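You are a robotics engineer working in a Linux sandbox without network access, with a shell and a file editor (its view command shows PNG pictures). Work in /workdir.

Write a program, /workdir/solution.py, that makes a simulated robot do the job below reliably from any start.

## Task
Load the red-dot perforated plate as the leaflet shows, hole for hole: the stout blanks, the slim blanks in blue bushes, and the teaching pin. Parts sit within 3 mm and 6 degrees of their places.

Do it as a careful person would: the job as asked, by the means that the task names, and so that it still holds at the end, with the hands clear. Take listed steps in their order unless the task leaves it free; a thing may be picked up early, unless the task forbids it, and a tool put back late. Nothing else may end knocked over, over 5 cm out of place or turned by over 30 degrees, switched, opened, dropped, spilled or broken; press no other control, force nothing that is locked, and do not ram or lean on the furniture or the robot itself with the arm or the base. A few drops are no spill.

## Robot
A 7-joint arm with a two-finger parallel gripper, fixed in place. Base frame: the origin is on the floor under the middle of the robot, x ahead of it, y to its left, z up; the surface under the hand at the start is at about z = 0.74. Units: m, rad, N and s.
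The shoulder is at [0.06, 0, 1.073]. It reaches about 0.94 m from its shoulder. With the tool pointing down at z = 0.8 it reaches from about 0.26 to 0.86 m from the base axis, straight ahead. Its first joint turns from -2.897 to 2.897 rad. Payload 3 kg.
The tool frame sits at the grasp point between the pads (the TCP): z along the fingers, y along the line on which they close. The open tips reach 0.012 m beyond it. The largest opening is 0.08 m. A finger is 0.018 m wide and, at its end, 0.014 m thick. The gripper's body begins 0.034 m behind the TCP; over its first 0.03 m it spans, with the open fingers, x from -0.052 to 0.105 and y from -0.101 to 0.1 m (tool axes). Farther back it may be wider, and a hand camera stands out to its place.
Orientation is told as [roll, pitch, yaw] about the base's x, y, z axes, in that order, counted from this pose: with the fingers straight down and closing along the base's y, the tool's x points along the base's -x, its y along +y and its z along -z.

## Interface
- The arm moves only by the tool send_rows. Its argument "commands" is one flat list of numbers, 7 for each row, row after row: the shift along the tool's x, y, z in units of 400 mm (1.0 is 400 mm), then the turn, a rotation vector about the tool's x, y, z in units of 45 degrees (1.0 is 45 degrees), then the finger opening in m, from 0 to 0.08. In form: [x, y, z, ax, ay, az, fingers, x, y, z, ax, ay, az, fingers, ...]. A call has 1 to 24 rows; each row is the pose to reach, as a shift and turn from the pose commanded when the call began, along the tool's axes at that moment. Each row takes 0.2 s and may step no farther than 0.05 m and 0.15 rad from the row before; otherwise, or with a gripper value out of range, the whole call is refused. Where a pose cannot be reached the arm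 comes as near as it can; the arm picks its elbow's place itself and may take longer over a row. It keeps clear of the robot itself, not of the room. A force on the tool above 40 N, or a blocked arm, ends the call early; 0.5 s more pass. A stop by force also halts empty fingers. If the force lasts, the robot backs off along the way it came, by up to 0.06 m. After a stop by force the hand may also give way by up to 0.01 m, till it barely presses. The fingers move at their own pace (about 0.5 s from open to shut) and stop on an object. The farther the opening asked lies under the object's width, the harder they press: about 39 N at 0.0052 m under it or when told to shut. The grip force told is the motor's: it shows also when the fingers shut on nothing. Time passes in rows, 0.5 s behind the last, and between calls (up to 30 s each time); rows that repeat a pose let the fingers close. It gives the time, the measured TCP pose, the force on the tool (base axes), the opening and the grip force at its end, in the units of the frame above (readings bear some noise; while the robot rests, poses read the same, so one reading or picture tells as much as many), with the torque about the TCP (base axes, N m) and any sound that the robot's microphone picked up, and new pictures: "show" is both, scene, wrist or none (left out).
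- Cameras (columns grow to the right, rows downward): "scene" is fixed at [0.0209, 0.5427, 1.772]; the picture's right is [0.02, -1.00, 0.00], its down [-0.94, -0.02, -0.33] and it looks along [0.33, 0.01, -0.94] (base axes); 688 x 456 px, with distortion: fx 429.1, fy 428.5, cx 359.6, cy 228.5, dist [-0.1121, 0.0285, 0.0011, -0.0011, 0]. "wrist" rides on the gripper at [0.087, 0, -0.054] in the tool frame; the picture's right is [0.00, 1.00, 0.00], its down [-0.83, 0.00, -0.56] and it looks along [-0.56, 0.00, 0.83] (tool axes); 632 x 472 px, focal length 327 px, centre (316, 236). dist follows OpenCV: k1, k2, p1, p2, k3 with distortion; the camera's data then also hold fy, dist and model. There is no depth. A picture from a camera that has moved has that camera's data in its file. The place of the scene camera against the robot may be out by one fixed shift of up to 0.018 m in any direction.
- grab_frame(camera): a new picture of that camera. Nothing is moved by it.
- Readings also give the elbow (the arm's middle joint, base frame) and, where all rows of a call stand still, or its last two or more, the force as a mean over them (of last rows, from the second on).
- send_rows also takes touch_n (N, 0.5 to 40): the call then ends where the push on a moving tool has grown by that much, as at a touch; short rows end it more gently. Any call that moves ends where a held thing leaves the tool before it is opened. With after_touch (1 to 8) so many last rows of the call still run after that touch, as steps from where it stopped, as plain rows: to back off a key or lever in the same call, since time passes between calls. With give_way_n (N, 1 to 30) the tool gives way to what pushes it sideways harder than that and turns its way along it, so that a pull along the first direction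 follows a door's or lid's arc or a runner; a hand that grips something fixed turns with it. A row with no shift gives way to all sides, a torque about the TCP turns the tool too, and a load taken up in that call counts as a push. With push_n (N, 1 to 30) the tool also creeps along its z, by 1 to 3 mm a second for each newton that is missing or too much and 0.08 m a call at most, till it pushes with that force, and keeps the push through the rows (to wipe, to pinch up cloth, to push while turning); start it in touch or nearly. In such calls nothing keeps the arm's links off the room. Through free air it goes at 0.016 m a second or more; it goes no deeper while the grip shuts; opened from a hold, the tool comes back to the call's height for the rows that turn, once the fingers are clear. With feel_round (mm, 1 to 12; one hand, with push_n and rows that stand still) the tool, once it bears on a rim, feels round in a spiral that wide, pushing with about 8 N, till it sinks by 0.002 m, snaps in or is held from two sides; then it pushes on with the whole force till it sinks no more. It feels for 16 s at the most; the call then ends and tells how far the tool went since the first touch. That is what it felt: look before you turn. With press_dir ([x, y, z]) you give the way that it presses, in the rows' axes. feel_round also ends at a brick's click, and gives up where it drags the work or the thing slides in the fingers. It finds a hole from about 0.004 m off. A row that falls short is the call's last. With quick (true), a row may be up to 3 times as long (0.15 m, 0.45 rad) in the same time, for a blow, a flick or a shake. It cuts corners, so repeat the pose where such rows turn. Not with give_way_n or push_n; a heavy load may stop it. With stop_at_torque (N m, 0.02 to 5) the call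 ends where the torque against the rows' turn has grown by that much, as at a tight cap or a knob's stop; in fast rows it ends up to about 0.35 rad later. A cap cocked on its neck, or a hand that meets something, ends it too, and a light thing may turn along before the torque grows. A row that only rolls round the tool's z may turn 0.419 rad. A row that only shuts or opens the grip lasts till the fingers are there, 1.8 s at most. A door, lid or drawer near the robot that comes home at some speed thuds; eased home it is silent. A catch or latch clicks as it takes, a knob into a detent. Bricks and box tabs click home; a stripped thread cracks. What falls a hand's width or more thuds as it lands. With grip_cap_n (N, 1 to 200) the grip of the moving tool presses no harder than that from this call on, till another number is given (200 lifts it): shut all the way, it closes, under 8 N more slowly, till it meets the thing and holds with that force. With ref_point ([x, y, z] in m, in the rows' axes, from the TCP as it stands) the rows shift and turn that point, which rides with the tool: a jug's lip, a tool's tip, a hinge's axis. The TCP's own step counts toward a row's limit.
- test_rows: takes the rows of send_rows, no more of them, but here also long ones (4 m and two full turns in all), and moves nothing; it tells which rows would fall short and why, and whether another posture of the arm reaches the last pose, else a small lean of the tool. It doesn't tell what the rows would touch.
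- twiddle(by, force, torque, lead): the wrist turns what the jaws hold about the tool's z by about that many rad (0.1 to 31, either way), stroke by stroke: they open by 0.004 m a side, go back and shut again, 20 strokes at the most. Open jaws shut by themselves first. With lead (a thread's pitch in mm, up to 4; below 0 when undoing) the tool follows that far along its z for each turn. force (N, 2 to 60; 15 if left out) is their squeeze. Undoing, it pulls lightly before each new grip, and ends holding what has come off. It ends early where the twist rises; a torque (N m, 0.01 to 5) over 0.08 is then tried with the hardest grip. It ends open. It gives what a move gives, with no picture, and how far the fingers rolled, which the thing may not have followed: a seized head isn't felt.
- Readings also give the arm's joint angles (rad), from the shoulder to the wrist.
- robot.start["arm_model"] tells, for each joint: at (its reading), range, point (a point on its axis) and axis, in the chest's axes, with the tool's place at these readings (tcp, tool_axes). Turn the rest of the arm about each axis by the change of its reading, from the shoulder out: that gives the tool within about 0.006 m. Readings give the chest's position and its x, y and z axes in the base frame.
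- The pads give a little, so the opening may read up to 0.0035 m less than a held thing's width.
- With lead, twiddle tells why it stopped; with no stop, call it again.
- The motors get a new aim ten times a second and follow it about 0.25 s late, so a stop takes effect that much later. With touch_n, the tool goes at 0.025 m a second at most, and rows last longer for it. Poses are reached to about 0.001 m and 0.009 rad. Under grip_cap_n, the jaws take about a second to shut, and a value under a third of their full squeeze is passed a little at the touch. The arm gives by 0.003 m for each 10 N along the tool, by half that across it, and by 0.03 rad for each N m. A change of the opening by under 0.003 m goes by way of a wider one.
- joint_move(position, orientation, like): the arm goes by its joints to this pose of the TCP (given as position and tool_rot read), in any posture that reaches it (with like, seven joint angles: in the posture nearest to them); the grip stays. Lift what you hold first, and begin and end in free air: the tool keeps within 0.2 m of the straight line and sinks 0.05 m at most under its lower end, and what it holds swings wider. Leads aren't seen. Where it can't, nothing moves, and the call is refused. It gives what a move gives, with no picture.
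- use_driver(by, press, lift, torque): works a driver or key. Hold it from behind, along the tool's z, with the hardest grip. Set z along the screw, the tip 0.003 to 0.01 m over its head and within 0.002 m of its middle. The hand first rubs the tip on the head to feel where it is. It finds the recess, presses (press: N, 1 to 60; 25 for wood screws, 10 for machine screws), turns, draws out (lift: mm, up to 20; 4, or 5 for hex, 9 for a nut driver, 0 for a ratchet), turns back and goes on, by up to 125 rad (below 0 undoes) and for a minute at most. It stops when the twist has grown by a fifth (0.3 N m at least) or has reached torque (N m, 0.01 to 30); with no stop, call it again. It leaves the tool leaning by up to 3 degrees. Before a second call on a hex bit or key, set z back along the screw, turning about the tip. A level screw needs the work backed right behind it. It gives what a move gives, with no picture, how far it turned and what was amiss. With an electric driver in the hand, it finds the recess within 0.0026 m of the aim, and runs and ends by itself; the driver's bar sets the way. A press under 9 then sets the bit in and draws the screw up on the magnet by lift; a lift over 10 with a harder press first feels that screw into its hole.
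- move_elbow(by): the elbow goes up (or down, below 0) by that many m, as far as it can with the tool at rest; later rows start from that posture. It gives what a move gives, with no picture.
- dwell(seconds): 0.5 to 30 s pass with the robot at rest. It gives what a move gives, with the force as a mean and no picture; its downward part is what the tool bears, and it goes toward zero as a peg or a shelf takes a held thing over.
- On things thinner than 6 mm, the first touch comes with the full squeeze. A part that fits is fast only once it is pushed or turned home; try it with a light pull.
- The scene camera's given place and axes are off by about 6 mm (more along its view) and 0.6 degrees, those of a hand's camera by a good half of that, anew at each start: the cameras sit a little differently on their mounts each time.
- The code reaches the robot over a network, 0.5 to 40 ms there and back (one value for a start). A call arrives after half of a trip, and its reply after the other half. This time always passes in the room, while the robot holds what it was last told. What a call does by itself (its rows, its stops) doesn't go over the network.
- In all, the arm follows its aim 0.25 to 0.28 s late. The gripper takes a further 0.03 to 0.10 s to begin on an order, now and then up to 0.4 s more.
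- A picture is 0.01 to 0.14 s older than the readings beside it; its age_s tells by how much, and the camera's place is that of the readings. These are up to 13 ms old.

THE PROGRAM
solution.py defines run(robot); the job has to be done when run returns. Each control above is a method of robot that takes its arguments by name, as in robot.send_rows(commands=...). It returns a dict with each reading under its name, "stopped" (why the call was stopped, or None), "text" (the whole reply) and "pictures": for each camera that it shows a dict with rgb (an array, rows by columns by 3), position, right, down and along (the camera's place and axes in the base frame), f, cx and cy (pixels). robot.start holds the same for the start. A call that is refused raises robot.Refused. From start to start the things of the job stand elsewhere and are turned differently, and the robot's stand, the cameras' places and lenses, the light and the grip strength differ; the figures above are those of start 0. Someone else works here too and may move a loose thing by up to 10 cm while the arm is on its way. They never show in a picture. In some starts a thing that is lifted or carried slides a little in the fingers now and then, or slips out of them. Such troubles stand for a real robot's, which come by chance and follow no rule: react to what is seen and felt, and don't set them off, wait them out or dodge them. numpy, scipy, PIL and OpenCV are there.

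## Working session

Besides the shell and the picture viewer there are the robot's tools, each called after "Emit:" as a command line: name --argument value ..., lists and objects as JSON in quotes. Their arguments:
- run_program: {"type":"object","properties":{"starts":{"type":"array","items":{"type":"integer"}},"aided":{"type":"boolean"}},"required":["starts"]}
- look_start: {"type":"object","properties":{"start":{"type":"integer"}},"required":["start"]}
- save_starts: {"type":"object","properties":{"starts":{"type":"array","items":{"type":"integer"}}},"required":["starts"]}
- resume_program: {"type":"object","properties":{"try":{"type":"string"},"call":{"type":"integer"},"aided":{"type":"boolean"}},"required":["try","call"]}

Start 0 reads:
time: 0.0
position: [-0.083, 0.478, 1.0702]
tool_rot: [0.0, 0.0, 0.0]
force: [-0.3, -1.4, -0.5]
moment: [0.01, 0.04, -0.01]
opening: 0.08
gripper_force: 0.1
joint angles: [0.731, -0.305, 1.065, 2.225, 0.302, 1.087, 1.632]
elbow: [-0.0286, 0.0182, 1.3868]
chest position: [0.0001, -0.0001, 1.073]
chest axes: [[1.0, 0.0, 0.0], [0.0, 1.0, 0.0], [0.0, 0.0, 1.0]]
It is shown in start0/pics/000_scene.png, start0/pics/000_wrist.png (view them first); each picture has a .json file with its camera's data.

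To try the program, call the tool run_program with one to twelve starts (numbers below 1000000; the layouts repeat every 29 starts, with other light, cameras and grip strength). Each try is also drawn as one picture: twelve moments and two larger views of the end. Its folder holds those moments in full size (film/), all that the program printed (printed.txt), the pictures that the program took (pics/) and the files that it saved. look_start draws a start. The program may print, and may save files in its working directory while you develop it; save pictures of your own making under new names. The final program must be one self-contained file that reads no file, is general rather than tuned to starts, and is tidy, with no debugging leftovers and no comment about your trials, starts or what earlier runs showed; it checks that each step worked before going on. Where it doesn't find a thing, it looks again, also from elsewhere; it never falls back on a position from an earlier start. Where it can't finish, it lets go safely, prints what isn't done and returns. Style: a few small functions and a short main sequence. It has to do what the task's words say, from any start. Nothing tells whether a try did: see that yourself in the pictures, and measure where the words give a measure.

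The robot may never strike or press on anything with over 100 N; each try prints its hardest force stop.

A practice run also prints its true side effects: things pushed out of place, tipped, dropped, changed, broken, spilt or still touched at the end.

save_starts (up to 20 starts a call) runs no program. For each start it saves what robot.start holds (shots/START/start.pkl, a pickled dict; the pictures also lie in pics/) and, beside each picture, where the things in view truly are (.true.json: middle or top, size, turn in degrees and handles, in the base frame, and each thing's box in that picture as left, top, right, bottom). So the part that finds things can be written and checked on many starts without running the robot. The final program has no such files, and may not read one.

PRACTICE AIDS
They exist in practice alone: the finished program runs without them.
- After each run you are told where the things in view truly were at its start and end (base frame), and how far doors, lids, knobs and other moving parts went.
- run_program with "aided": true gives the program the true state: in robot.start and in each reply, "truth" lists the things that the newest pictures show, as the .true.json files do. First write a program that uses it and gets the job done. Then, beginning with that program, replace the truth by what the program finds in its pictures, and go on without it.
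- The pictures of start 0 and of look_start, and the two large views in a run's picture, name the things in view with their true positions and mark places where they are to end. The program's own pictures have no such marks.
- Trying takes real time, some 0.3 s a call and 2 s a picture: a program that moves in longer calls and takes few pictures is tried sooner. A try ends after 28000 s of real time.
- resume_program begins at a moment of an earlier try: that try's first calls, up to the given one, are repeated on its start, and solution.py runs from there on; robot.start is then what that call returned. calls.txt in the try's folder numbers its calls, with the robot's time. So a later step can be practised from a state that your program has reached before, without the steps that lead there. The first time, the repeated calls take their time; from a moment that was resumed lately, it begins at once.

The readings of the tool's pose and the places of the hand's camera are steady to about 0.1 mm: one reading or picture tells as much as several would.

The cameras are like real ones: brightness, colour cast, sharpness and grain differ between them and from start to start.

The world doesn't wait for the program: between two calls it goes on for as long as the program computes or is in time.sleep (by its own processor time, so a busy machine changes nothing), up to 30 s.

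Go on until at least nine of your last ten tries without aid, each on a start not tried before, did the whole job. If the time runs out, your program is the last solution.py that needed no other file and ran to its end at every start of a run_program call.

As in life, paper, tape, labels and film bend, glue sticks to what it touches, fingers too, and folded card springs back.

```bash
cd /workdir; ls -laR . | head -50; cat start0/pics/*.json; nproc; free -g; python3 -c "import cv2, scipy, numpy, sys; print(cv2.__version__, scipy.__version__, numpy.__version__, sys.version)"
```

```text
.:
total 16
drwxr-xr-x  4 agent agent 4096 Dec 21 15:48 .
drwxr-xr-x 22 root  root  4096 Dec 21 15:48 ..
drwxr-xr-x  2 agent agent 4096 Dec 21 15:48 pics
drwxr-xr-x  3 agent agent 4096 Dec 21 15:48 start0

./pics:
total 8
drwxr-xr-x 2 agent agent 4096 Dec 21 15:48 .
drwxr-xr-x 4 agent agent 4096 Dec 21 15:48 ..

./start0:
total 12
drwxr-xr-x 3 agent agent 4096 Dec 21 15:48 .
drwxr-xr-x 4 agent agent 4096 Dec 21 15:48 ..
drwxr-xr-x 2 agent agent 4096 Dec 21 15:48 pics

./start0/pics:
total 788
drwxr-xr-x 2 agent agent   4096 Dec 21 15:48 .
drwxr-xr-x 3 agent agent   4096 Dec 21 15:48 ..
-rw-r--r-- 1 agent agent    275 Jan  1  1970 000_scene.json
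-rw-r--r-- 1 agent agent 397676 Jan  1  1970 000_scene.png
-rw-r--r-- 1 agent agent    197 Jan  1  1970 000_wrist.json
-rw-r--r-- 1 agent agent 386941 Jan  1  1970 000_wrist.png
{"position": [0.0209, 0.5427, 1.772], "right": [0.022, -0.9998, 0.0], "down": [-0.9428, -0.0207, -0.3326], "along": [0.3325, 0.0073, -0.9431], "f": 429.1, "cx": 359.6, "cy": 228.5, "fy": 428.5, "dist": [-0.1121, 0.0285, 0.0011, -0.0011, 0], "model": "radial", "age_s": 0.092}{"position": [-0.1702, 0.4782, 1.1242], "right": [-0.0011, 1.0, -0.0002], "down": [0.8265, 0.0011, 0.5629], "along": [0.5629, 0.0004, -0.8265], "f": 327.2, "cx": 316.0, "cy": 236.0, "age_s": 0.031}2
               total        used        free      shared  buff/cache   available
Mem:               3           0           3           0           0           3
Swap:              0           0           0
4.12.0 1.16.1 2.3.5 3.13.15 (main, Aug  5 2026, 12:25:43) [GCC 15.3.0]
```

View /workdir/start0/pics/000_scene.png

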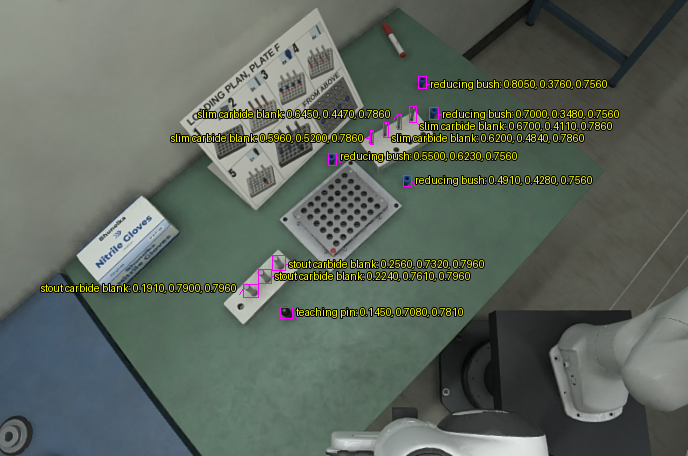

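View /workdir/start0/pics/000_wrist.png

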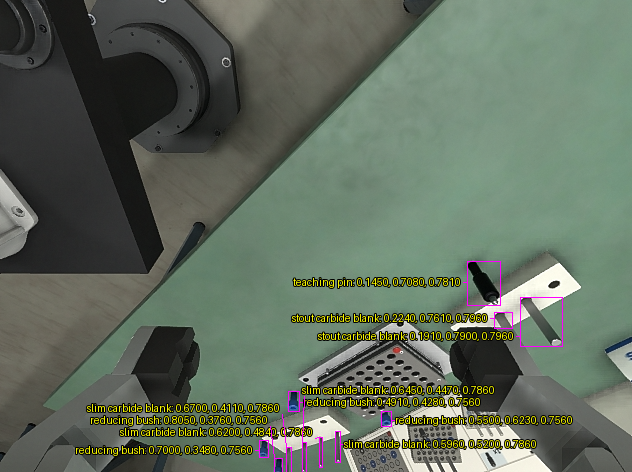

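Emit:
save_starts --starts '[0,1,2,3,4,5,6,7,8,9,10,11,12,13,14,15,16,17,18,19]'

```text
shots/0: start.pkl, pics/000_scene.true.json, pics/000_wrist.true.json
shots/1: start.pkl, pics/000_scene.true.json, pics/000_wrist.true.json
shots/2: start.pkl, pics/000_scene.true.json, pics/000_wrist.true.json
shots/3: start.pkl, pics/000_scene.true.json, pics/000_wrist.true.json
shots/4: start.pkl, pics/000_scene.true.json, pics/000_wrist.true.json
shots/5: start.pkl, pics/000_scene.true.json, pics/000_wrist.true.json
shots/6: start.pkl, pics/000_scene.true.json, pics/000_wrist.true.json
shots/7: start.pkl, pics/000_scene.true.json, pics/000_wrist.true.json
shots/8: start.pkl, pics/000_scene.true.json, pics/000_wrist.true.json
shots/9: start.pkl, pics/000_scene.true.json, pics/000_wrist.true.json
shots/10: start.pkl, pics/000_scene.true.json, pics/000_wrist.true.json
shots/11: start.pkl, pics/000_scene.true.json, pics/000_wrist.true.json
shots/12: start.pkl, pics/000_scene.true.json, pics/000_wrist.true.json
shots/13: start.pkl, pics/000_scene.true.json, pics/000_wrist.true.json
shots/14: start.pkl, pics/000_scene.true.json, pics/000_wrist.true.json
shots/15: start.pkl, pics/000_scene.true.json, pics/000_wrist.true.json
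shots/16: start.pkl, pics/000_scene.true.json, pics/000_wrist.true.json
shots/17: start.pkl, pics/000_scene.true.json, pics/000_wrist.true.json
shots/18: start.pkl, pics/000_scene.true.json, pics/000_wrist.true.json
shots/19: start.pkl, pics/000_scene.true.json, pics/000_wrist.true.json
```

Emit:
look_start --start 1

```text
time: 0.0
position: [0.508, 0.0774, 1.0587]
tool_rot: [0.0, 0.0, 0.0]
force: [0.1, 0.0, -0.3]
moment: [0.03, -0.02, 0.0]
opening: 0.0801
gripper_force: 0.1
joint angles: [0.173, -0.264, -0.002, 2.395, 0.0, 1.011, 0.171]
elbow: [0.057, -0.0011, 1.4002]
chest position: [0.0002, 0.0001, 1.0732]
chest axes: [[1.0, 0.0, 0.0], [0.0, 1.0, 0.0], [0.0, 0.0, 1.0]]
pictures: runs/002_start1/pics/000_scene.png, runs/002_start1/pics/000_wrist.png
```

Emit:
save_starts --starts '[20,21,22,23,24,25,26,27,28,29,30,31,58]'

```text
shots/20: start.pkl, pics/000_scene.true.json, pics/000_wrist.true.json
shots/21: start.pkl, pics/000_scene.true.json, pics/000_wrist.true.json
shots/22: start.pkl, pics/000_scene.true.json, pics/000_wrist.true.json
shots/23: start.pkl, pics/000_scene.true.json, pics/000_wrist.true.json
shots/24: start.pkl, pics/000_scene.true.json, pics/000_wrist.true.json
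shots/25: start.pkl, pics/000_scene.true.json, pics/000_wrist.true.json
shots/26: start.pkl, pics/000_scene.true.json, pics/000_wrist.true.json
shots/27: start.pkl, pics/000_scene.true.json, pics/000_wrist.true.json
shots/28: start.pkl, pics/000_scene.true.json, pics/000_wrist.true.json
shots/29: start.pkl, pics/000_scene.true.json, pics/000_wrist.true.json
shots/30: start.pkl, pics/000_scene.true.json, pics/000_wrist.true.json
shots/31: start.pkl, pics/000_scene.true.json, pics/000_wrist.true.json
shots/58: start.pkl, pics/000_scene.true.json, pics/000_wrist.true.json
```

```bash
cd /workdir; ls -R shots/0 runs; cat shots/0/pics/000_scene.true.json; echo; python3 -c "
import pickle
d=pickle.load(open('shots/0/start.pkl','rb'))
for k,v in d.items():
    if k=='pictures':
        for c,p in v.items(): print(c,{a:(b if a!='rgb' else b.shape) for a,b in p.items()})
    else: print(k,repr(v))
"
```

```text
runs:
002_start1

runs/002_start1:
pics

runs/002_start1/pics:
000_scene.json
000_scene.png
000_wrist.json
000_wrist.png

shots/0:
pics
start.pkl

shots/0/pics:
000_scene.json
000_scene.png
000_scene.true.json
000_wrist.json
000_wrist.png
000_wrist.true.json
{"time_s": 0.0, "things": [{"name": "stout carbide blank", "centre": [0.191, 0.79, 0.796], "size": [0.014, 0.014, 0.1], "yaw": 138.0, "tilt": 0, "foot_top_z": [0.746, 0.846], "box": [243, 284, 258, 297]}, {"name": "stout carbide blank", "centre": [0.224, 0.761, 0.796], "size": [0.014, 0.014, 0.1], "yaw": 138.0, "tilt": 0, "foot_top_z": [0.746, 0.846], "box": [258, 269, 271, 283]}, {"name": "stout carbide blank", "centre": [0.256, 0.732, 0.796], "size": [0.014, 0.014, 0.1], "yaw": 138.0, "tilt": 0, "foot_top_z": [0.746, 0.846], "box": [272, 255, 285, 270]}, {"name": "teaching pin", "centre": [0.145, 0.708, 0.781], "size":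 [0.021, 0.021, 0.082], "yaw": -62.0, "tilt": 0, "foot_top_z": [0.74, 0.822], "box": [280, 307, 292, 318]}, {"name": "reducing bush", "centre": [0.491, 0.428, 0.756], "size": [0.021, 0.021, 0.033], "yaw": -65.0, "tilt": 0, "foot_top_z": [0.74, 0.773], "box": [403, 175, 411, 186]}, {"name": "slim carbide blank", "centre": [0.596, 0.52, 0.786], "size": [0.008, 0.008, 0.08], "yaw": 124.0, "tilt": 0, "foot_top_z": [0.746, 0.826], "box": [370, 130, 373, 144]}, {"name": "reducing bush", "centre": [0.55, 0.623, 0.756], "size": [0.021, 0.021, 0.033], "yaw": 116.0, "tilt": 0, "foot_top_z": [0.74, 0.773], "box": [328, 153, 336, 165]}, {"name": "slim carbide blank", "centre": [0.62, 0.484, 0.786], "size": [0.008, 0.008, 0.08], "yaw": 124.0, "tilt": 0, "foot_top_z": [0.746, 0.826], "box": [383, 122, 388, 137]}, {"name": "reducing bush", "centre": [0.805, 0.376, 0.756], "size": [0.021, 0.021, 0.033], "yaw": -135.0, "tilt": 0, "foot_top_z": [0.74, 0.773], "box": [418, 76, 426, 88]}, {"name": "slim carbide blank", "centre": [0.645, 0.447, 0.786], "size": [0.008, 0.008, 0.08], "yaw": 124.0, "tilt": 0, "foot_top_z": [0.746, 0.826], "box": [397, 114, 401, 129]}, {"name": "reducing bush", "centre": [0.7, 0.348, 0.756], "size": [0.021, 0.021, 0.033], "yaw": -46.0, "tilt": 0, "foot_top_z": [0.74, 0.773], "box": [429, 107, 438, 119]}, {"name": "slim carbide blank", "centre": [0.67, 0.411, 0.786], "size": [0.008, 0.008, 0.08], "yaw": 124.0, "tilt": 0, "foot_top_z": [0.746, 0.826], "box": [409, 106, 416, 122]}]}
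stopped None
text 'time: 0.0\nposition: [-0.083, 0.478, 1.0702]\ntool_rot: [0.0, 0.0, 0.0]\nforce: [-0.3, -1.4, -0.5]\nmoment: [0.01, 0.04, -0.01]\nopening: 0.08\ngripper_force: 0.1\njoint angles: [0.731, -0.305, 1.065, 2.225, 0.302, 1.087, 1.632]\nelbow: [-0.0286, 0.0182, 1.3868]\nchest position: [0.0001, -0.0001, 1.073]\nchest axes: [[1.0, 0.0, 0.0], [0.0, 1.0, 0.0], [0.0, 0.0, 1.0]]'
time 0.0
position [-0.083, 0.478, 1.0702]
tool_rot [0.0, 0.0, 0.0]
force [-0.3, -1.4, -0.5]
moment [0.01, 0.04, -0.01]
opening 0.08
gripper_force 0.1
joint angles [0.731, -0.305, 1.065, 2.225, 0.302, 1.087, 1.632]
elbow [-0.0286, 0.0182, 1.3868]
chest position [0.0001, -0.0001, 1.073]
chest axes [[1.0, 0.0, 0.0], [0.0, 1.0, 0.0], [0.0, 0.0, 1.0]]
scene {'position': array([0.0209, 0.5427, 1.772 ]), 'right': array([ 0.022 , -0.9998,  0.    ]), 'down': array([-0.9428, -0.0207, -0.3326]), 'along': array([ 0.3325,  0.0073, -0.9431]), 'f': 429.1, 'cx': 359.6, 'cy': 228.5, 'fy': 428.5, 'dist': array([-0.1121,  0.0285,  0.0011, -0.0011,  0.    ]), 'model': 'radial', 'age_s': 0.092, 'rgb': (456, 688, 3)}
wrist {'position': array([-0.1702,  0.4782,  1.1242]), 'right': array([-1.1e-03,  1.0e+00, -2.0e-04]), 'down': array([0.8265, 0.0011, 0.5629]), 'along': array([ 5.629e-01,  4.000e-04, -8.265e-01]), 'f': 327.2, 'cx': 316.0, 'cy': 236.0, 'age_s': 0.031, 'rgb': (472, 632, 3)}
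arm_model {'at': [0.73112, -0.30543, 1.0643, 2.22599, 0.30177, 1.08664, 1.63101], 'range': [[-2.86234, 2.86234], [-1.72788, 1.72788], [-2.86234, 2.86234], [0.10472, 3.03687], [-2.86234, 2.86234], [-0.57596, 3.12414], [-3.64774, 2.07694]], 'point': [[0.06, 0.0, 0.0], [0.06, 0.0, 0.0], [-0.0107, -0.0634, 0.3014], [-0.0305, 0.0157, 0.3134], [-0.0777, 0.3901, 0.2044], [-0.0777, 0.3901, 0.2044], [-0.083, 0.478, 0.0974]], 'axis': [[0.0, 0.0, 1.0], [-0.6677, 0.7444, 0.0], [-0.2239, -0.2008, 0.9537], [-0.9448, -0.1957, -0.263], [-0.0535, 0.8835, -0.4654], [-0.9982, -0.0603, 0.0001], [-0.0001, 0.0001, -1.0]], 'slides': [False, False, False, False, False, False, False], 'tcp': [-0.083, 0.478, -0.0026], 'tool_axes': [[-1.0, -0.0001, 0.0001], [-0.0001, 1.0, 0.0001], [-0.0001, 0.0001, -1.0]]}
```

View /workdir/runs/002_start1/pics/000_scene.png

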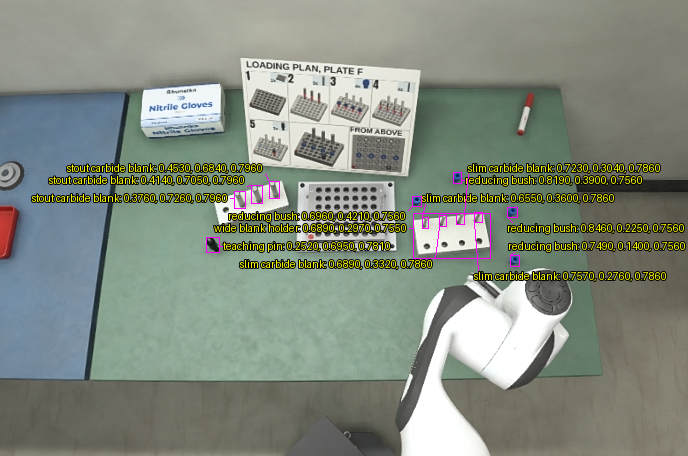

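View /workdir/runs/002_start1/pics/000_wrist.png

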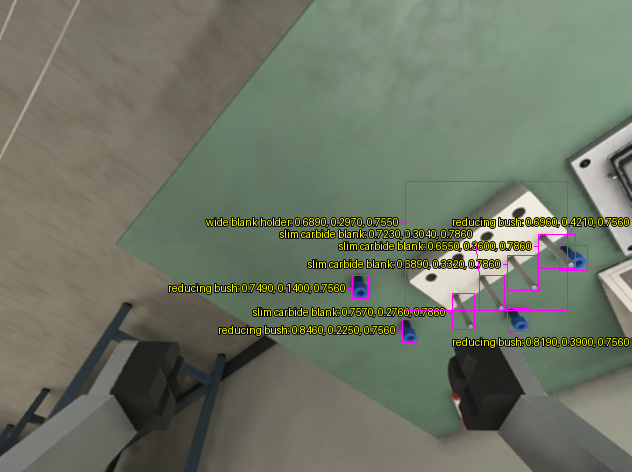

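```bash
cd /workdir; mkdir -p tmp; cat > mont.py <<'E'
import sys,cv2,numpy as np
def mont(files,out,cols=2,scale=1):
    ims=[cv2.imread(f) if isinstance(f,str) else f for f in files]
    h=max(i.shape[0] for i in ims);w=max(i.shape[1] for i in ims)
    rows=(len(ims)+cols-1)//cols
    M=np.zeros((rows*h,cols*w,3),np.uint8)
    for k,i in enumerate(ims): M[k//cols*h:k//cols*h+i.shape[0],k%cols*w:k%cols*w+i.shape[1]]=i
    if scale!=1: M=cv2.resize(M,None,fx=scale,fy=scale,interpolation=cv2.INTER_AREA if scale<1 else cv2.INTER_CUBIC)
    cv2.imwrite(out,M)
if __name__=='__main__':
    mont(sys.argv[4:],sys.argv[1],int(sys.argv[2]),float(sys.argv[3]))
E
python3 mont.py tmp/a.png 3 1 $(for i in 0 1 2 3 4 5 6 7 8; do echo shots/$i/pics/000_scene.png; done)
python3 mont.py tmp/b.png 3 1 $(for i in 9 10 11 12 13 14 15 16 17; do echo shots/$i/pics/000_scene.png; done)
python3 mont.py tmp/c.png 3 1 $(for i in 18 19 20 21 22 23 24 25 26 27 28 29; do echo shots/$i/pics/000_scene.png; done)
python3 - <<'E'
import json,pickle,collections
for s in list(range(32))+[58]:
    d=pickle.load(open(f'shots/{s}/start.pkl','rb'))
    t=json.load(open(f'shots/{s}/pics/000_scene.true.json'))['things']
    c=collections.Counter((x['name'].split()[0]+x['name'].split()[-1],tuple(x['size'])) for x in t)
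    print(s,d['position'],d['tool_rot'],d['chest position'],d['pictures']['scene']['position'],d['pictures']['scene']['f'],d['pictures']['wrist']['f'],dict(c))
E
```

```text
0 [-0.083, 0.478, 1.0702] [0.0, 0.0, 0.0] [0.0001, -0.0001, 1.073] [0.0209 0.5427 1.772 ] 429.1 327.2 {('stoutblank', (0.014, 0.014, 0.1)): 3, ('teachingpin', (0.021, 0.021, 0.082)): 1, ('reducingbush', (0.021, 0.021, 0.033)): 4, ('slimblank', (0.008, 0.008, 0.08)): 4}
1 [0.508, 0.0774, 1.0587] [0.0, 0.0, 0.0] [0.0002, 0.0001, 1.0732] [0.1932 0.1451 2.107 ] 569.1 327.2 {('stoutblank', (0.014, 0.014, 0.1)): 3, ('teachingpin', (0.021, 0.021, 0.082)): 1, ('reducingbush', (0.021, 0.021, 0.033)): 4, ('slimblank', (0.008, 0.008, 0.08)): 4, ('wideholder', (0.18, 0.09, 0.03)): 1}
2 [0.3799, 0.4108, 1.0495] [0.0, 0.0, 0.0] [-0.0002, 0.0, 1.0732] [0.0985 0.2555 2.0091] 569.1 327.2 {('stoutblank', (0.014, 0.014, 0.1)): 3, ('teachingpin', (0.021, 0.021, 0.082)): 1, ('reducingbush', (0.021, 0.021, 0.033)): 4, ('slimblank', (0.008, 0.008, 0.08)): 4, ('red-dotplate', (0.19, 0.15, 0.03)): 1, ('narrowholder', (0.18, 0.07, 0.03)): 1}
3 [0.4782, -0.0911, 1.0973] [0.0, 0.0, 0.0] [-0.0001, -0.0, 1.0731] [0.3672 0.1247 1.7507] 475.6 327.2 {('stoutblank', (0.014, 0.014, 0.1)): 3, ('teachingpin', (0.021, 0.021, 0.082)): 1, ('reducingbush', (0.021, 0.021, 0.033)): 4, ('slimblank', (0.008, 0.008, 0.08)): 4, ('red-dotplate', (0.19, 0.15, 0.03)): 1, ('wideholder', (0.18, 0.09, 0.03)): 1}
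4 [0.3765, -0.3064, 1.0749] [0.0, 0.0, 0.0] [-0.0003, -0.0001, 1.0732] [ 0.4    -0.0178  1.7394] 532.5 327.2 {('stoutblank', (0.014, 0.014, 0.1)): 3, ('teachingpin', (0.021, 0.021, 0.082)): 1, ('reducingbush', (0.021, 0.021, 0.033)): 4, ('slimblank', (0.008, 0.008, 0.08)): 4, ('wideholder', (0.18, 0.09, 0.03)): 1}
5 [0.4787, -0.2284, 1.0438] [0.0, 0.0, 0.0] [0.0, 0.0002, 1.0728] [ 0.2521 -0.376   2.1091] 566.0 327.2 {('stoutblank', (0.014, 0.014, 0.1)): 3, ('teachingpin', (0.021, 0.021, 0.082)): 1, ('reducingbush', (0.021, 0.021, 0.033)): 4, ('slimblank', (0.008, 0.008, 0.08)): 4, ('wideholder', (0.18, 0.09, 0.03)): 1, ('red-dotplate', (0.19, 0.15, 0.03)): 1}
6 [0.5241, 0.0284, 1.0728] [0.0, 0.0, 0.0] [0.0001, -0.0002, 1.0729] [ 0.2608 -0.1381  1.8122] 458.5 327.2 {('stoutblank', (0.014, 0.014, 0.1)): 3, ('teachingpin', (0.021, 0.021, 0.082)): 1, ('reducingbush', (0.021, 0.021, 0.033)): 4, ('slimblank', (0.008, 0.008, 0.08)): 4, ('red-dotplate', (0.19, 0.15, 0.03)): 1, ('wideholder', (0.18, 0.09, 0.03)): 1}
7 [0.4674, -0.0068, 1.0313] [0.0, 0.0, 0.0] [-0.0001, -0.0001, 1.0729] [0.3542 0.1106 1.7796] 509.0 327.2 {('stoutblank', (0.014, 0.014, 0.1)): 3, ('teachingpin', (0.021, 0.021, 0.082)): 1, ('reducingbush', (0.021, 0.021, 0.033)): 4, ('slimblank', (0.008, 0.008, 0.08)): 4, ('red-dotplate', (0.19, 0.15, 0.03)): 1, ('wideholder', (0.18, 0.09, 0.03)): 1}
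8 [0.3877, 0.1356, 1.0895] [0.0, 0.0, 0.0] [-0.0001, 0.0, 1.0731] [-0.0523 -1.2279  1.8531] 569.1 327.2 {('stoutblank', (0.014, 0.014, 0.1)): 3, ('teachingpin', (0.021, 0.021, 0.082)): 1, ('reducingbush', (0.021, 0.021, 0.033)): 4, ('slimblank', (0.008, 0.008, 0.08)): 4, ('narrowholder', (0.18, 0.07, 0.03)): 1, ('red-dotplate', (0.19, 0.15, 0.03)): 1}
9 [0.4259, -0.2671, 1.0511] [0.0, 0.0, 0.002] [0.0001, 0.0001, 1.073] [0.3595 0.2851 1.74  ] 422.5 327.2 {('stoutblank', (0.014, 0.014, 0.1)): 3, ('teachingpin', (0.021, 0.021, 0.082)): 1, ('reducingbush', (0.021, 0.021, 0.033)): 4, ('slimblank', (0.008, 0.008, 0.08)): 4, ('wideholder', (0.18, 0.09, 0.03)): 1}
10 [0.3518, -0.2528, 1.0462] [0.0, 0.0, 0.0] [0.0, -0.0, 1.0728] [0.2038 0.1376 1.7668] 512.4 327.2 {('stoutblank', (0.014, 0.014, 0.1)): 3, ('teachingpin', (0.021, 0.021, 0.082)): 1, ('reducingbush', (0.021, 0.021, 0.033)): 4, ('slimblank', (0.008, 0.008, 0.08)): 4, ('wideholder', (0.18, 0.09, 0.03)): 1}
11 [0.0562, 0.4895, 1.0396] [0.0, 0.0, 0.0] [0.0, -0.0001, 1.073] [0.2723 0.3584 1.7801] 553.5 327.2 {('stoutblank', (0.014, 0.014, 0.1)): 3, ('teachingpin', (0.021, 0.021, 0.082)): 1, ('reducingbush', (0.021, 0.021, 0.033)): 4, ('slimblank', (0.008, 0.008, 0.08)): 4}
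12 [0.4551, 0.168, 1.018] [0.0, 0.0, 0.002] [-0.0, 0.0001, 1.073] [ 0.2581 -0.5462  1.4713] 436.4 327.2 {('stoutblank', (0.014, 0.014, 0.1)): 3, ('teachingpin', (0.021, 0.021, 0.082)): 1, ('reducingbush', (0.021, 0.021, 0.033)): 4, ('slimblank', (0.008, 0.008, 0.08)): 4, ('narrowholder', (0.18, 0.07, 0.03)): 1, ('red-dotplate', (0.19, 0.15, 0.03)): 1}
13 [0.1992, 0.3216, 1.0368] [0.0, 0.0, 0.0] [0.0, 0.0001, 1.073] [0.2184 0.3854 1.7704] 399.4 327.2 {('stoutblank', (0.014, 0.014, 0.1)): 3, ('teachingpin', (0.021, 0.021, 0.082)): 1, ('reducingbush', (0.021, 0.021, 0.033)): 4, ('slimblank', (0.008, 0.008, 0.08)): 4, ('narrowholder', (0.18, 0.07, 0.03)): 1, ('red-dotplate', (0.19, 0.15, 0.03)): 1}
14 [0.0727, 0.4492, 1.0667] [0.0, 0.0, 0.0] [-0.0001, -0.0001, 1.0729] [0.4565 0.2061 1.772 ] 398.8 327.2 {('stoutblank', (0.014, 0.014, 0.1)): 3, ('teachingpin', (0.021, 0.021, 0.082)): 1, ('reducingbush', (0.021, 0.021, 0.033)): 4, ('slimblank', (0.008, 0.008, 0.08)): 4}
15 [0.4365, -0.2564, 1.0822] [0.0, 0.0, 0.0] [-0.0001, 0.0, 1.073] [ 0.3891 -0.0942  1.7437] 495.1 327.2 {('stoutblank', (0.014, 0.014, 0.1)): 3, ('teachingpin', (0.021, 0.021, 0.082)): 1, ('reducingbush', (0.021, 0.021, 0.033)): 4, ('slimblank', (0.008, 0.008, 0.08)): 4, ('wideholder', (0.18, 0.09, 0.03)): 1}
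16 [0.4328, -0.1574, 1.1011] [0.0, 0.0, 0.0] [-0.0001, 0.0, 1.0728] [0.2731 0.2729 1.7658] 526.0 327.2 {('stoutblank', (0.014, 0.014, 0.1)): 3, ('teachingpin', (0.021, 0.021, 0.082)): 1, ('reducingbush', (0.021, 0.021, 0.033)): 4, ('slimblank', (0.008, 0.008, 0.08)): 4, ('wideholder', (0.18, 0.09, 0.03)): 1}
17 [0.4759, 0.0939, 1.021] [0.0, 0.0, 0.0] [0.0002, -0.0, 1.0731] [0.3786 0.0292 1.7983] 491.8 327.2 {('stoutblank', (0.014, 0.014, 0.1)): 3, ('teachingpin', (0.021, 0.021, 0.082)): 1, ('reducingbush', (0.021, 0.021, 0.033)): 4, ('slimblank', (0.008, 0.008, 0.08)): 4, ('red-dotplate', (0.19, 0.15, 0.03)): 1, ('narrowholder', (0.18, 0.07, 0.03)): 1, ('wideholder', (0.18, 0.09, 0.03)): 1}
18 [0.1334, 0.54, 1.0112] [0.0, 0.0, 0.0] [0.0, 0.0001, 1.0729] [0.5632 0.2154 1.6735] 392.9 327.2 {('stoutblank', (0.014, 0.014, 0.1)): 3, ('teachingpin', (0.021, 0.021, 0.082)): 1, ('reducingbush', (0.021, 0.021, 0.033)): 4, ('slimblank', (0.008, 0.008, 0.08)): 4, ('narrowholder', (0.18, 0.07, 0.03)): 1, ('red-dotplate', (0.19, 0.15, 0.03)): 1}
19 [0.3893, -0.1194, 1.0206] [0.0, 0.0, 0.0] [0.0002, -0.0001, 1.0732] [0.4179 0.5512 1.5302] 475.2 327.2 {('stoutblank', (0.014, 0.014, 0.1)): 3, ('teachingpin', (0.021, 0.021, 0.082)): 1, ('reducingbush', (0.021, 0.021, 0.033)): 4, ('slimblank', (0.008, 0.008, 0.08)): 4, ('red-dotplate', (0.19, 0.15, 0.03)): 1, ('wideholder', (0.18, 0.09, 0.03)): 1}
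20 [0.4406, 0.202, 1.0702] [0.0, 0.0, 0.0] [0.0004, 0.0002, 1.0731] [0.4059 0.0098 1.7411] 564.4 327.2 {('stoutblank', (0.014, 0.014, 0.1)): 3, ('teachingpin', (0.021, 0.021, 0.082)): 1, ('reducingbush', (0.021, 0.021, 0.033)): 4, ('slimblank', (0.008, 0.008, 0.08)): 4, ('narrowholder', (0.18, 0.07, 0.03)): 1, ('red-dotplate', (0.19, 0.15, 0.03)): 1}
21 [0.3887, 0.2903, 1.021] [0.0, 0.0, 0.0] [0.0, 0.0002, 1.0728] [0.4746 0.0635 1.7059] 396.5 327.2 {('stoutblank', (0.014, 0.014, 0.1)): 3, ('teachingpin', (0.021, 0.021, 0.082)): 1, ('reducingbush', (0.021, 0.021, 0.033)): 4, ('slimblank', (0.008, 0.008, 0.08)): 4, ('red-dotplate', (0.19, 0.15, 0.03)): 1, ('wideholder', (0.18, 0.09, 0.03)): 1}
22 [-0.0376, -0.5244, 1.0983] [0.0, 0.0, 0.0] [-0.0001, -0.0001, 1.0731] [ 0.2287 -0.3398  1.7891] 519.0 327.2 {('stoutblank', (0.014, 0.014, 0.1)): 3, ('teachingpin', (0.021, 0.021, 0.082)): 1, ('reducingbush', (0.021, 0.021, 0.033)): 4, ('slimblank', (0.008, 0.008, 0.08)): 4, ('wideholder', (0.18, 0.09, 0.03)): 1}
23 [0.4853, -0.0086, 1.0343] [0.0, 0.0, 0.0] [0.0002, 0.0, 1.0728] [0.4333 0.3631 1.7236] 406.8 327.2 {('stoutblank', (0.014, 0.014, 0.1)): 3, ('teachingpin', (0.021, 0.021, 0.082)): 1, ('reducingbush', (0.021, 0.021, 0.033)): 4, ('slimblank', (0.008, 0.008, 0.08)): 4, ('red-dotplate', (0.19, 0.15, 0.03)): 1, ('wideholder', (0.18, 0.09, 0.03)): 1}
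24 [0.1476, 0.5186, 1.1014] [0.0, 0.0, 0.0] [-0.0001, -0.0, 1.0729] [ 0.4946 -0.0395  2.0168] 557.4 327.2 {('stoutblank', (0.014, 0.014, 0.1)): 3, ('teachingpin', (0.021, 0.021, 0.082)): 1, ('reducingbush', (0.021, 0.021, 0.033)): 4, ('slimblank', (0.008, 0.008, 0.08)): 4}
25 [0.5068, -0.1446, 1.0787] [0.0, 0.0, 0.0] [0.0001, 0.0001, 1.0731] [ 0.3643 -0.1619  1.7904] 482.9 327.2 {('stoutblank', (0.014, 0.014, 0.1)): 3, ('teachingpin', (0.021, 0.021, 0.082)): 1, ('reducingbush', (0.021, 0.021, 0.033)): 4, ('slimblank', (0.008, 0.008, 0.08)): 4, ('red-dotplate', (0.19, 0.15, 0.03)): 1, ('wideholder', (0.18, 0.09, 0.03)): 1}
26 [0.4639, -0.1415, 1.0274] [0.0, 0.0, 0.0] [0.0001, 0.0, 1.0729] [0.3554 0.0832 1.7747] 492.7 327.2 {('stoutblank', (0.014, 0.014, 0.1)): 3, ('teachingpin', (0.021, 0.021, 0.082)): 1, ('reducingbush', (0.021, 0.021, 0.033)): 4, ('slimblank', (0.008, 0.008, 0.08)): 4, ('wideholder', (0.18, 0.09, 0.03)): 1}
27 [0.2118, 0.4223, 1.0882] [0.0, 0.0, 0.0] [0.0001, -0.0002, 1.073] [ 0.8365 -0.1686  1.3891] 494.5 327.2 {('stoutblank', (0.014, 0.014, 0.1)): 3, ('teachingpin', (0.021, 0.021, 0.082)): 1, ('reducingbush', (0.021, 0.021, 0.033)): 4, ('slimblank', (0.008, 0.008, 0.08)): 4, ('narrowholder', (0.18, 0.07, 0.03)): 1, ('red-dotplate', (0.19, 0.15, 0.03)): 1}
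28 [0.466, -0.1221, 1.0717] [0.0, 0.0, 0.0] [-0.0, -0.0001, 1.0729] [ 0.3833 -0.0649  1.807 ] 494.6 327.2 {('stoutblank', (0.014, 0.014, 0.1)): 3, ('teachingpin', (0.021, 0.021, 0.082)): 1, ('reducingbush', (0.021, 0.021, 0.033)): 4, ('slimblank', (0.008, 0.008, 0.08)): 4, ('red-dotplate', (0.19, 0.15, 0.03)): 1, ('wideholder', (0.18, 0.09, 0.03)): 1}
29 [0.3205, 0.4588, 1.0719] [0.0, 0.0, 0.0] [0.0, -0.0001, 1.073] [0.1175 0.1023 2.0848] 569.1 327.2 {('stoutblank', (0.014, 0.014, 0.1)): 3, ('teachingpin', (0.021, 0.021, 0.082)): 1, ('reducingbush', (0.021, 0.021, 0.033)): 4, ('slimblank', (0.008, 0.008, 0.08)): 4, ('red-dotplate', (0.19, 0.15, 0.03)): 1, ('wideholder', (0.18, 0.09, 0.03)): 1}
30 [0.4602, 0.2946, 1.1048] [0.0, 0.0, 0.0] [-0.0001, -0.0, 1.0731] [0.2981 0.3468 1.8022] 438.4 327.2 {('stoutblank', (0.014, 0.014, 0.1)): 3, ('teachingpin', (0.021, 0.021, 0.082)): 1, ('reducingbush', (0.021, 0.021, 0.033)): 4, ('slimblank', (0.008, 0.008, 0.08)): 4, ('red-dotplate', (0.19, 0.15, 0.03)): 1, ('wideholder', (0.18, 0.09, 0.03)): 1}
31 [0.2385, 0.3987, 1.0752] [0.0, 0.0, 0.0] [-0.0002, 0.0001, 1.0731] [0.43   0.2165 1.7214] 517.3 327.2 {('stoutblank', (0.014, 0.014, 0.1)): 3, ('teachingpin', (0.021, 0.021, 0.082)): 1, ('reducingbush', (0.021, 0.021, 0.033)): 4, ('slimblank', (0.008, 0.008, 0.08)): 4, ('narrowholder', (0.18, 0.07, 0.03)): 1, ('red-dotplate', (0.19, 0.15, 0.03)): 1}
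58 [0.4055, 0.3822, 1.0449] [0.0, 0.0, 0.0] [0.0001, 0.0001, 1.0729] [0.421  0.1333 1.7567] 525.2 327.2 {('stoutblank', (0.014, 0.014, 0.1)): 3, ('teachingpin', (0.021, 0.021, 0.082)): 1, ('reducingbush', (0.021, 0.021, 0.033)): 4, ('slimblank', (0.008, 0.008, 0.08)): 4, ('red-dotplate', (0.19, 0.15, 0.03)): 1, ('wideholder', (0.18, 0.09, 0.03)): 1}
```

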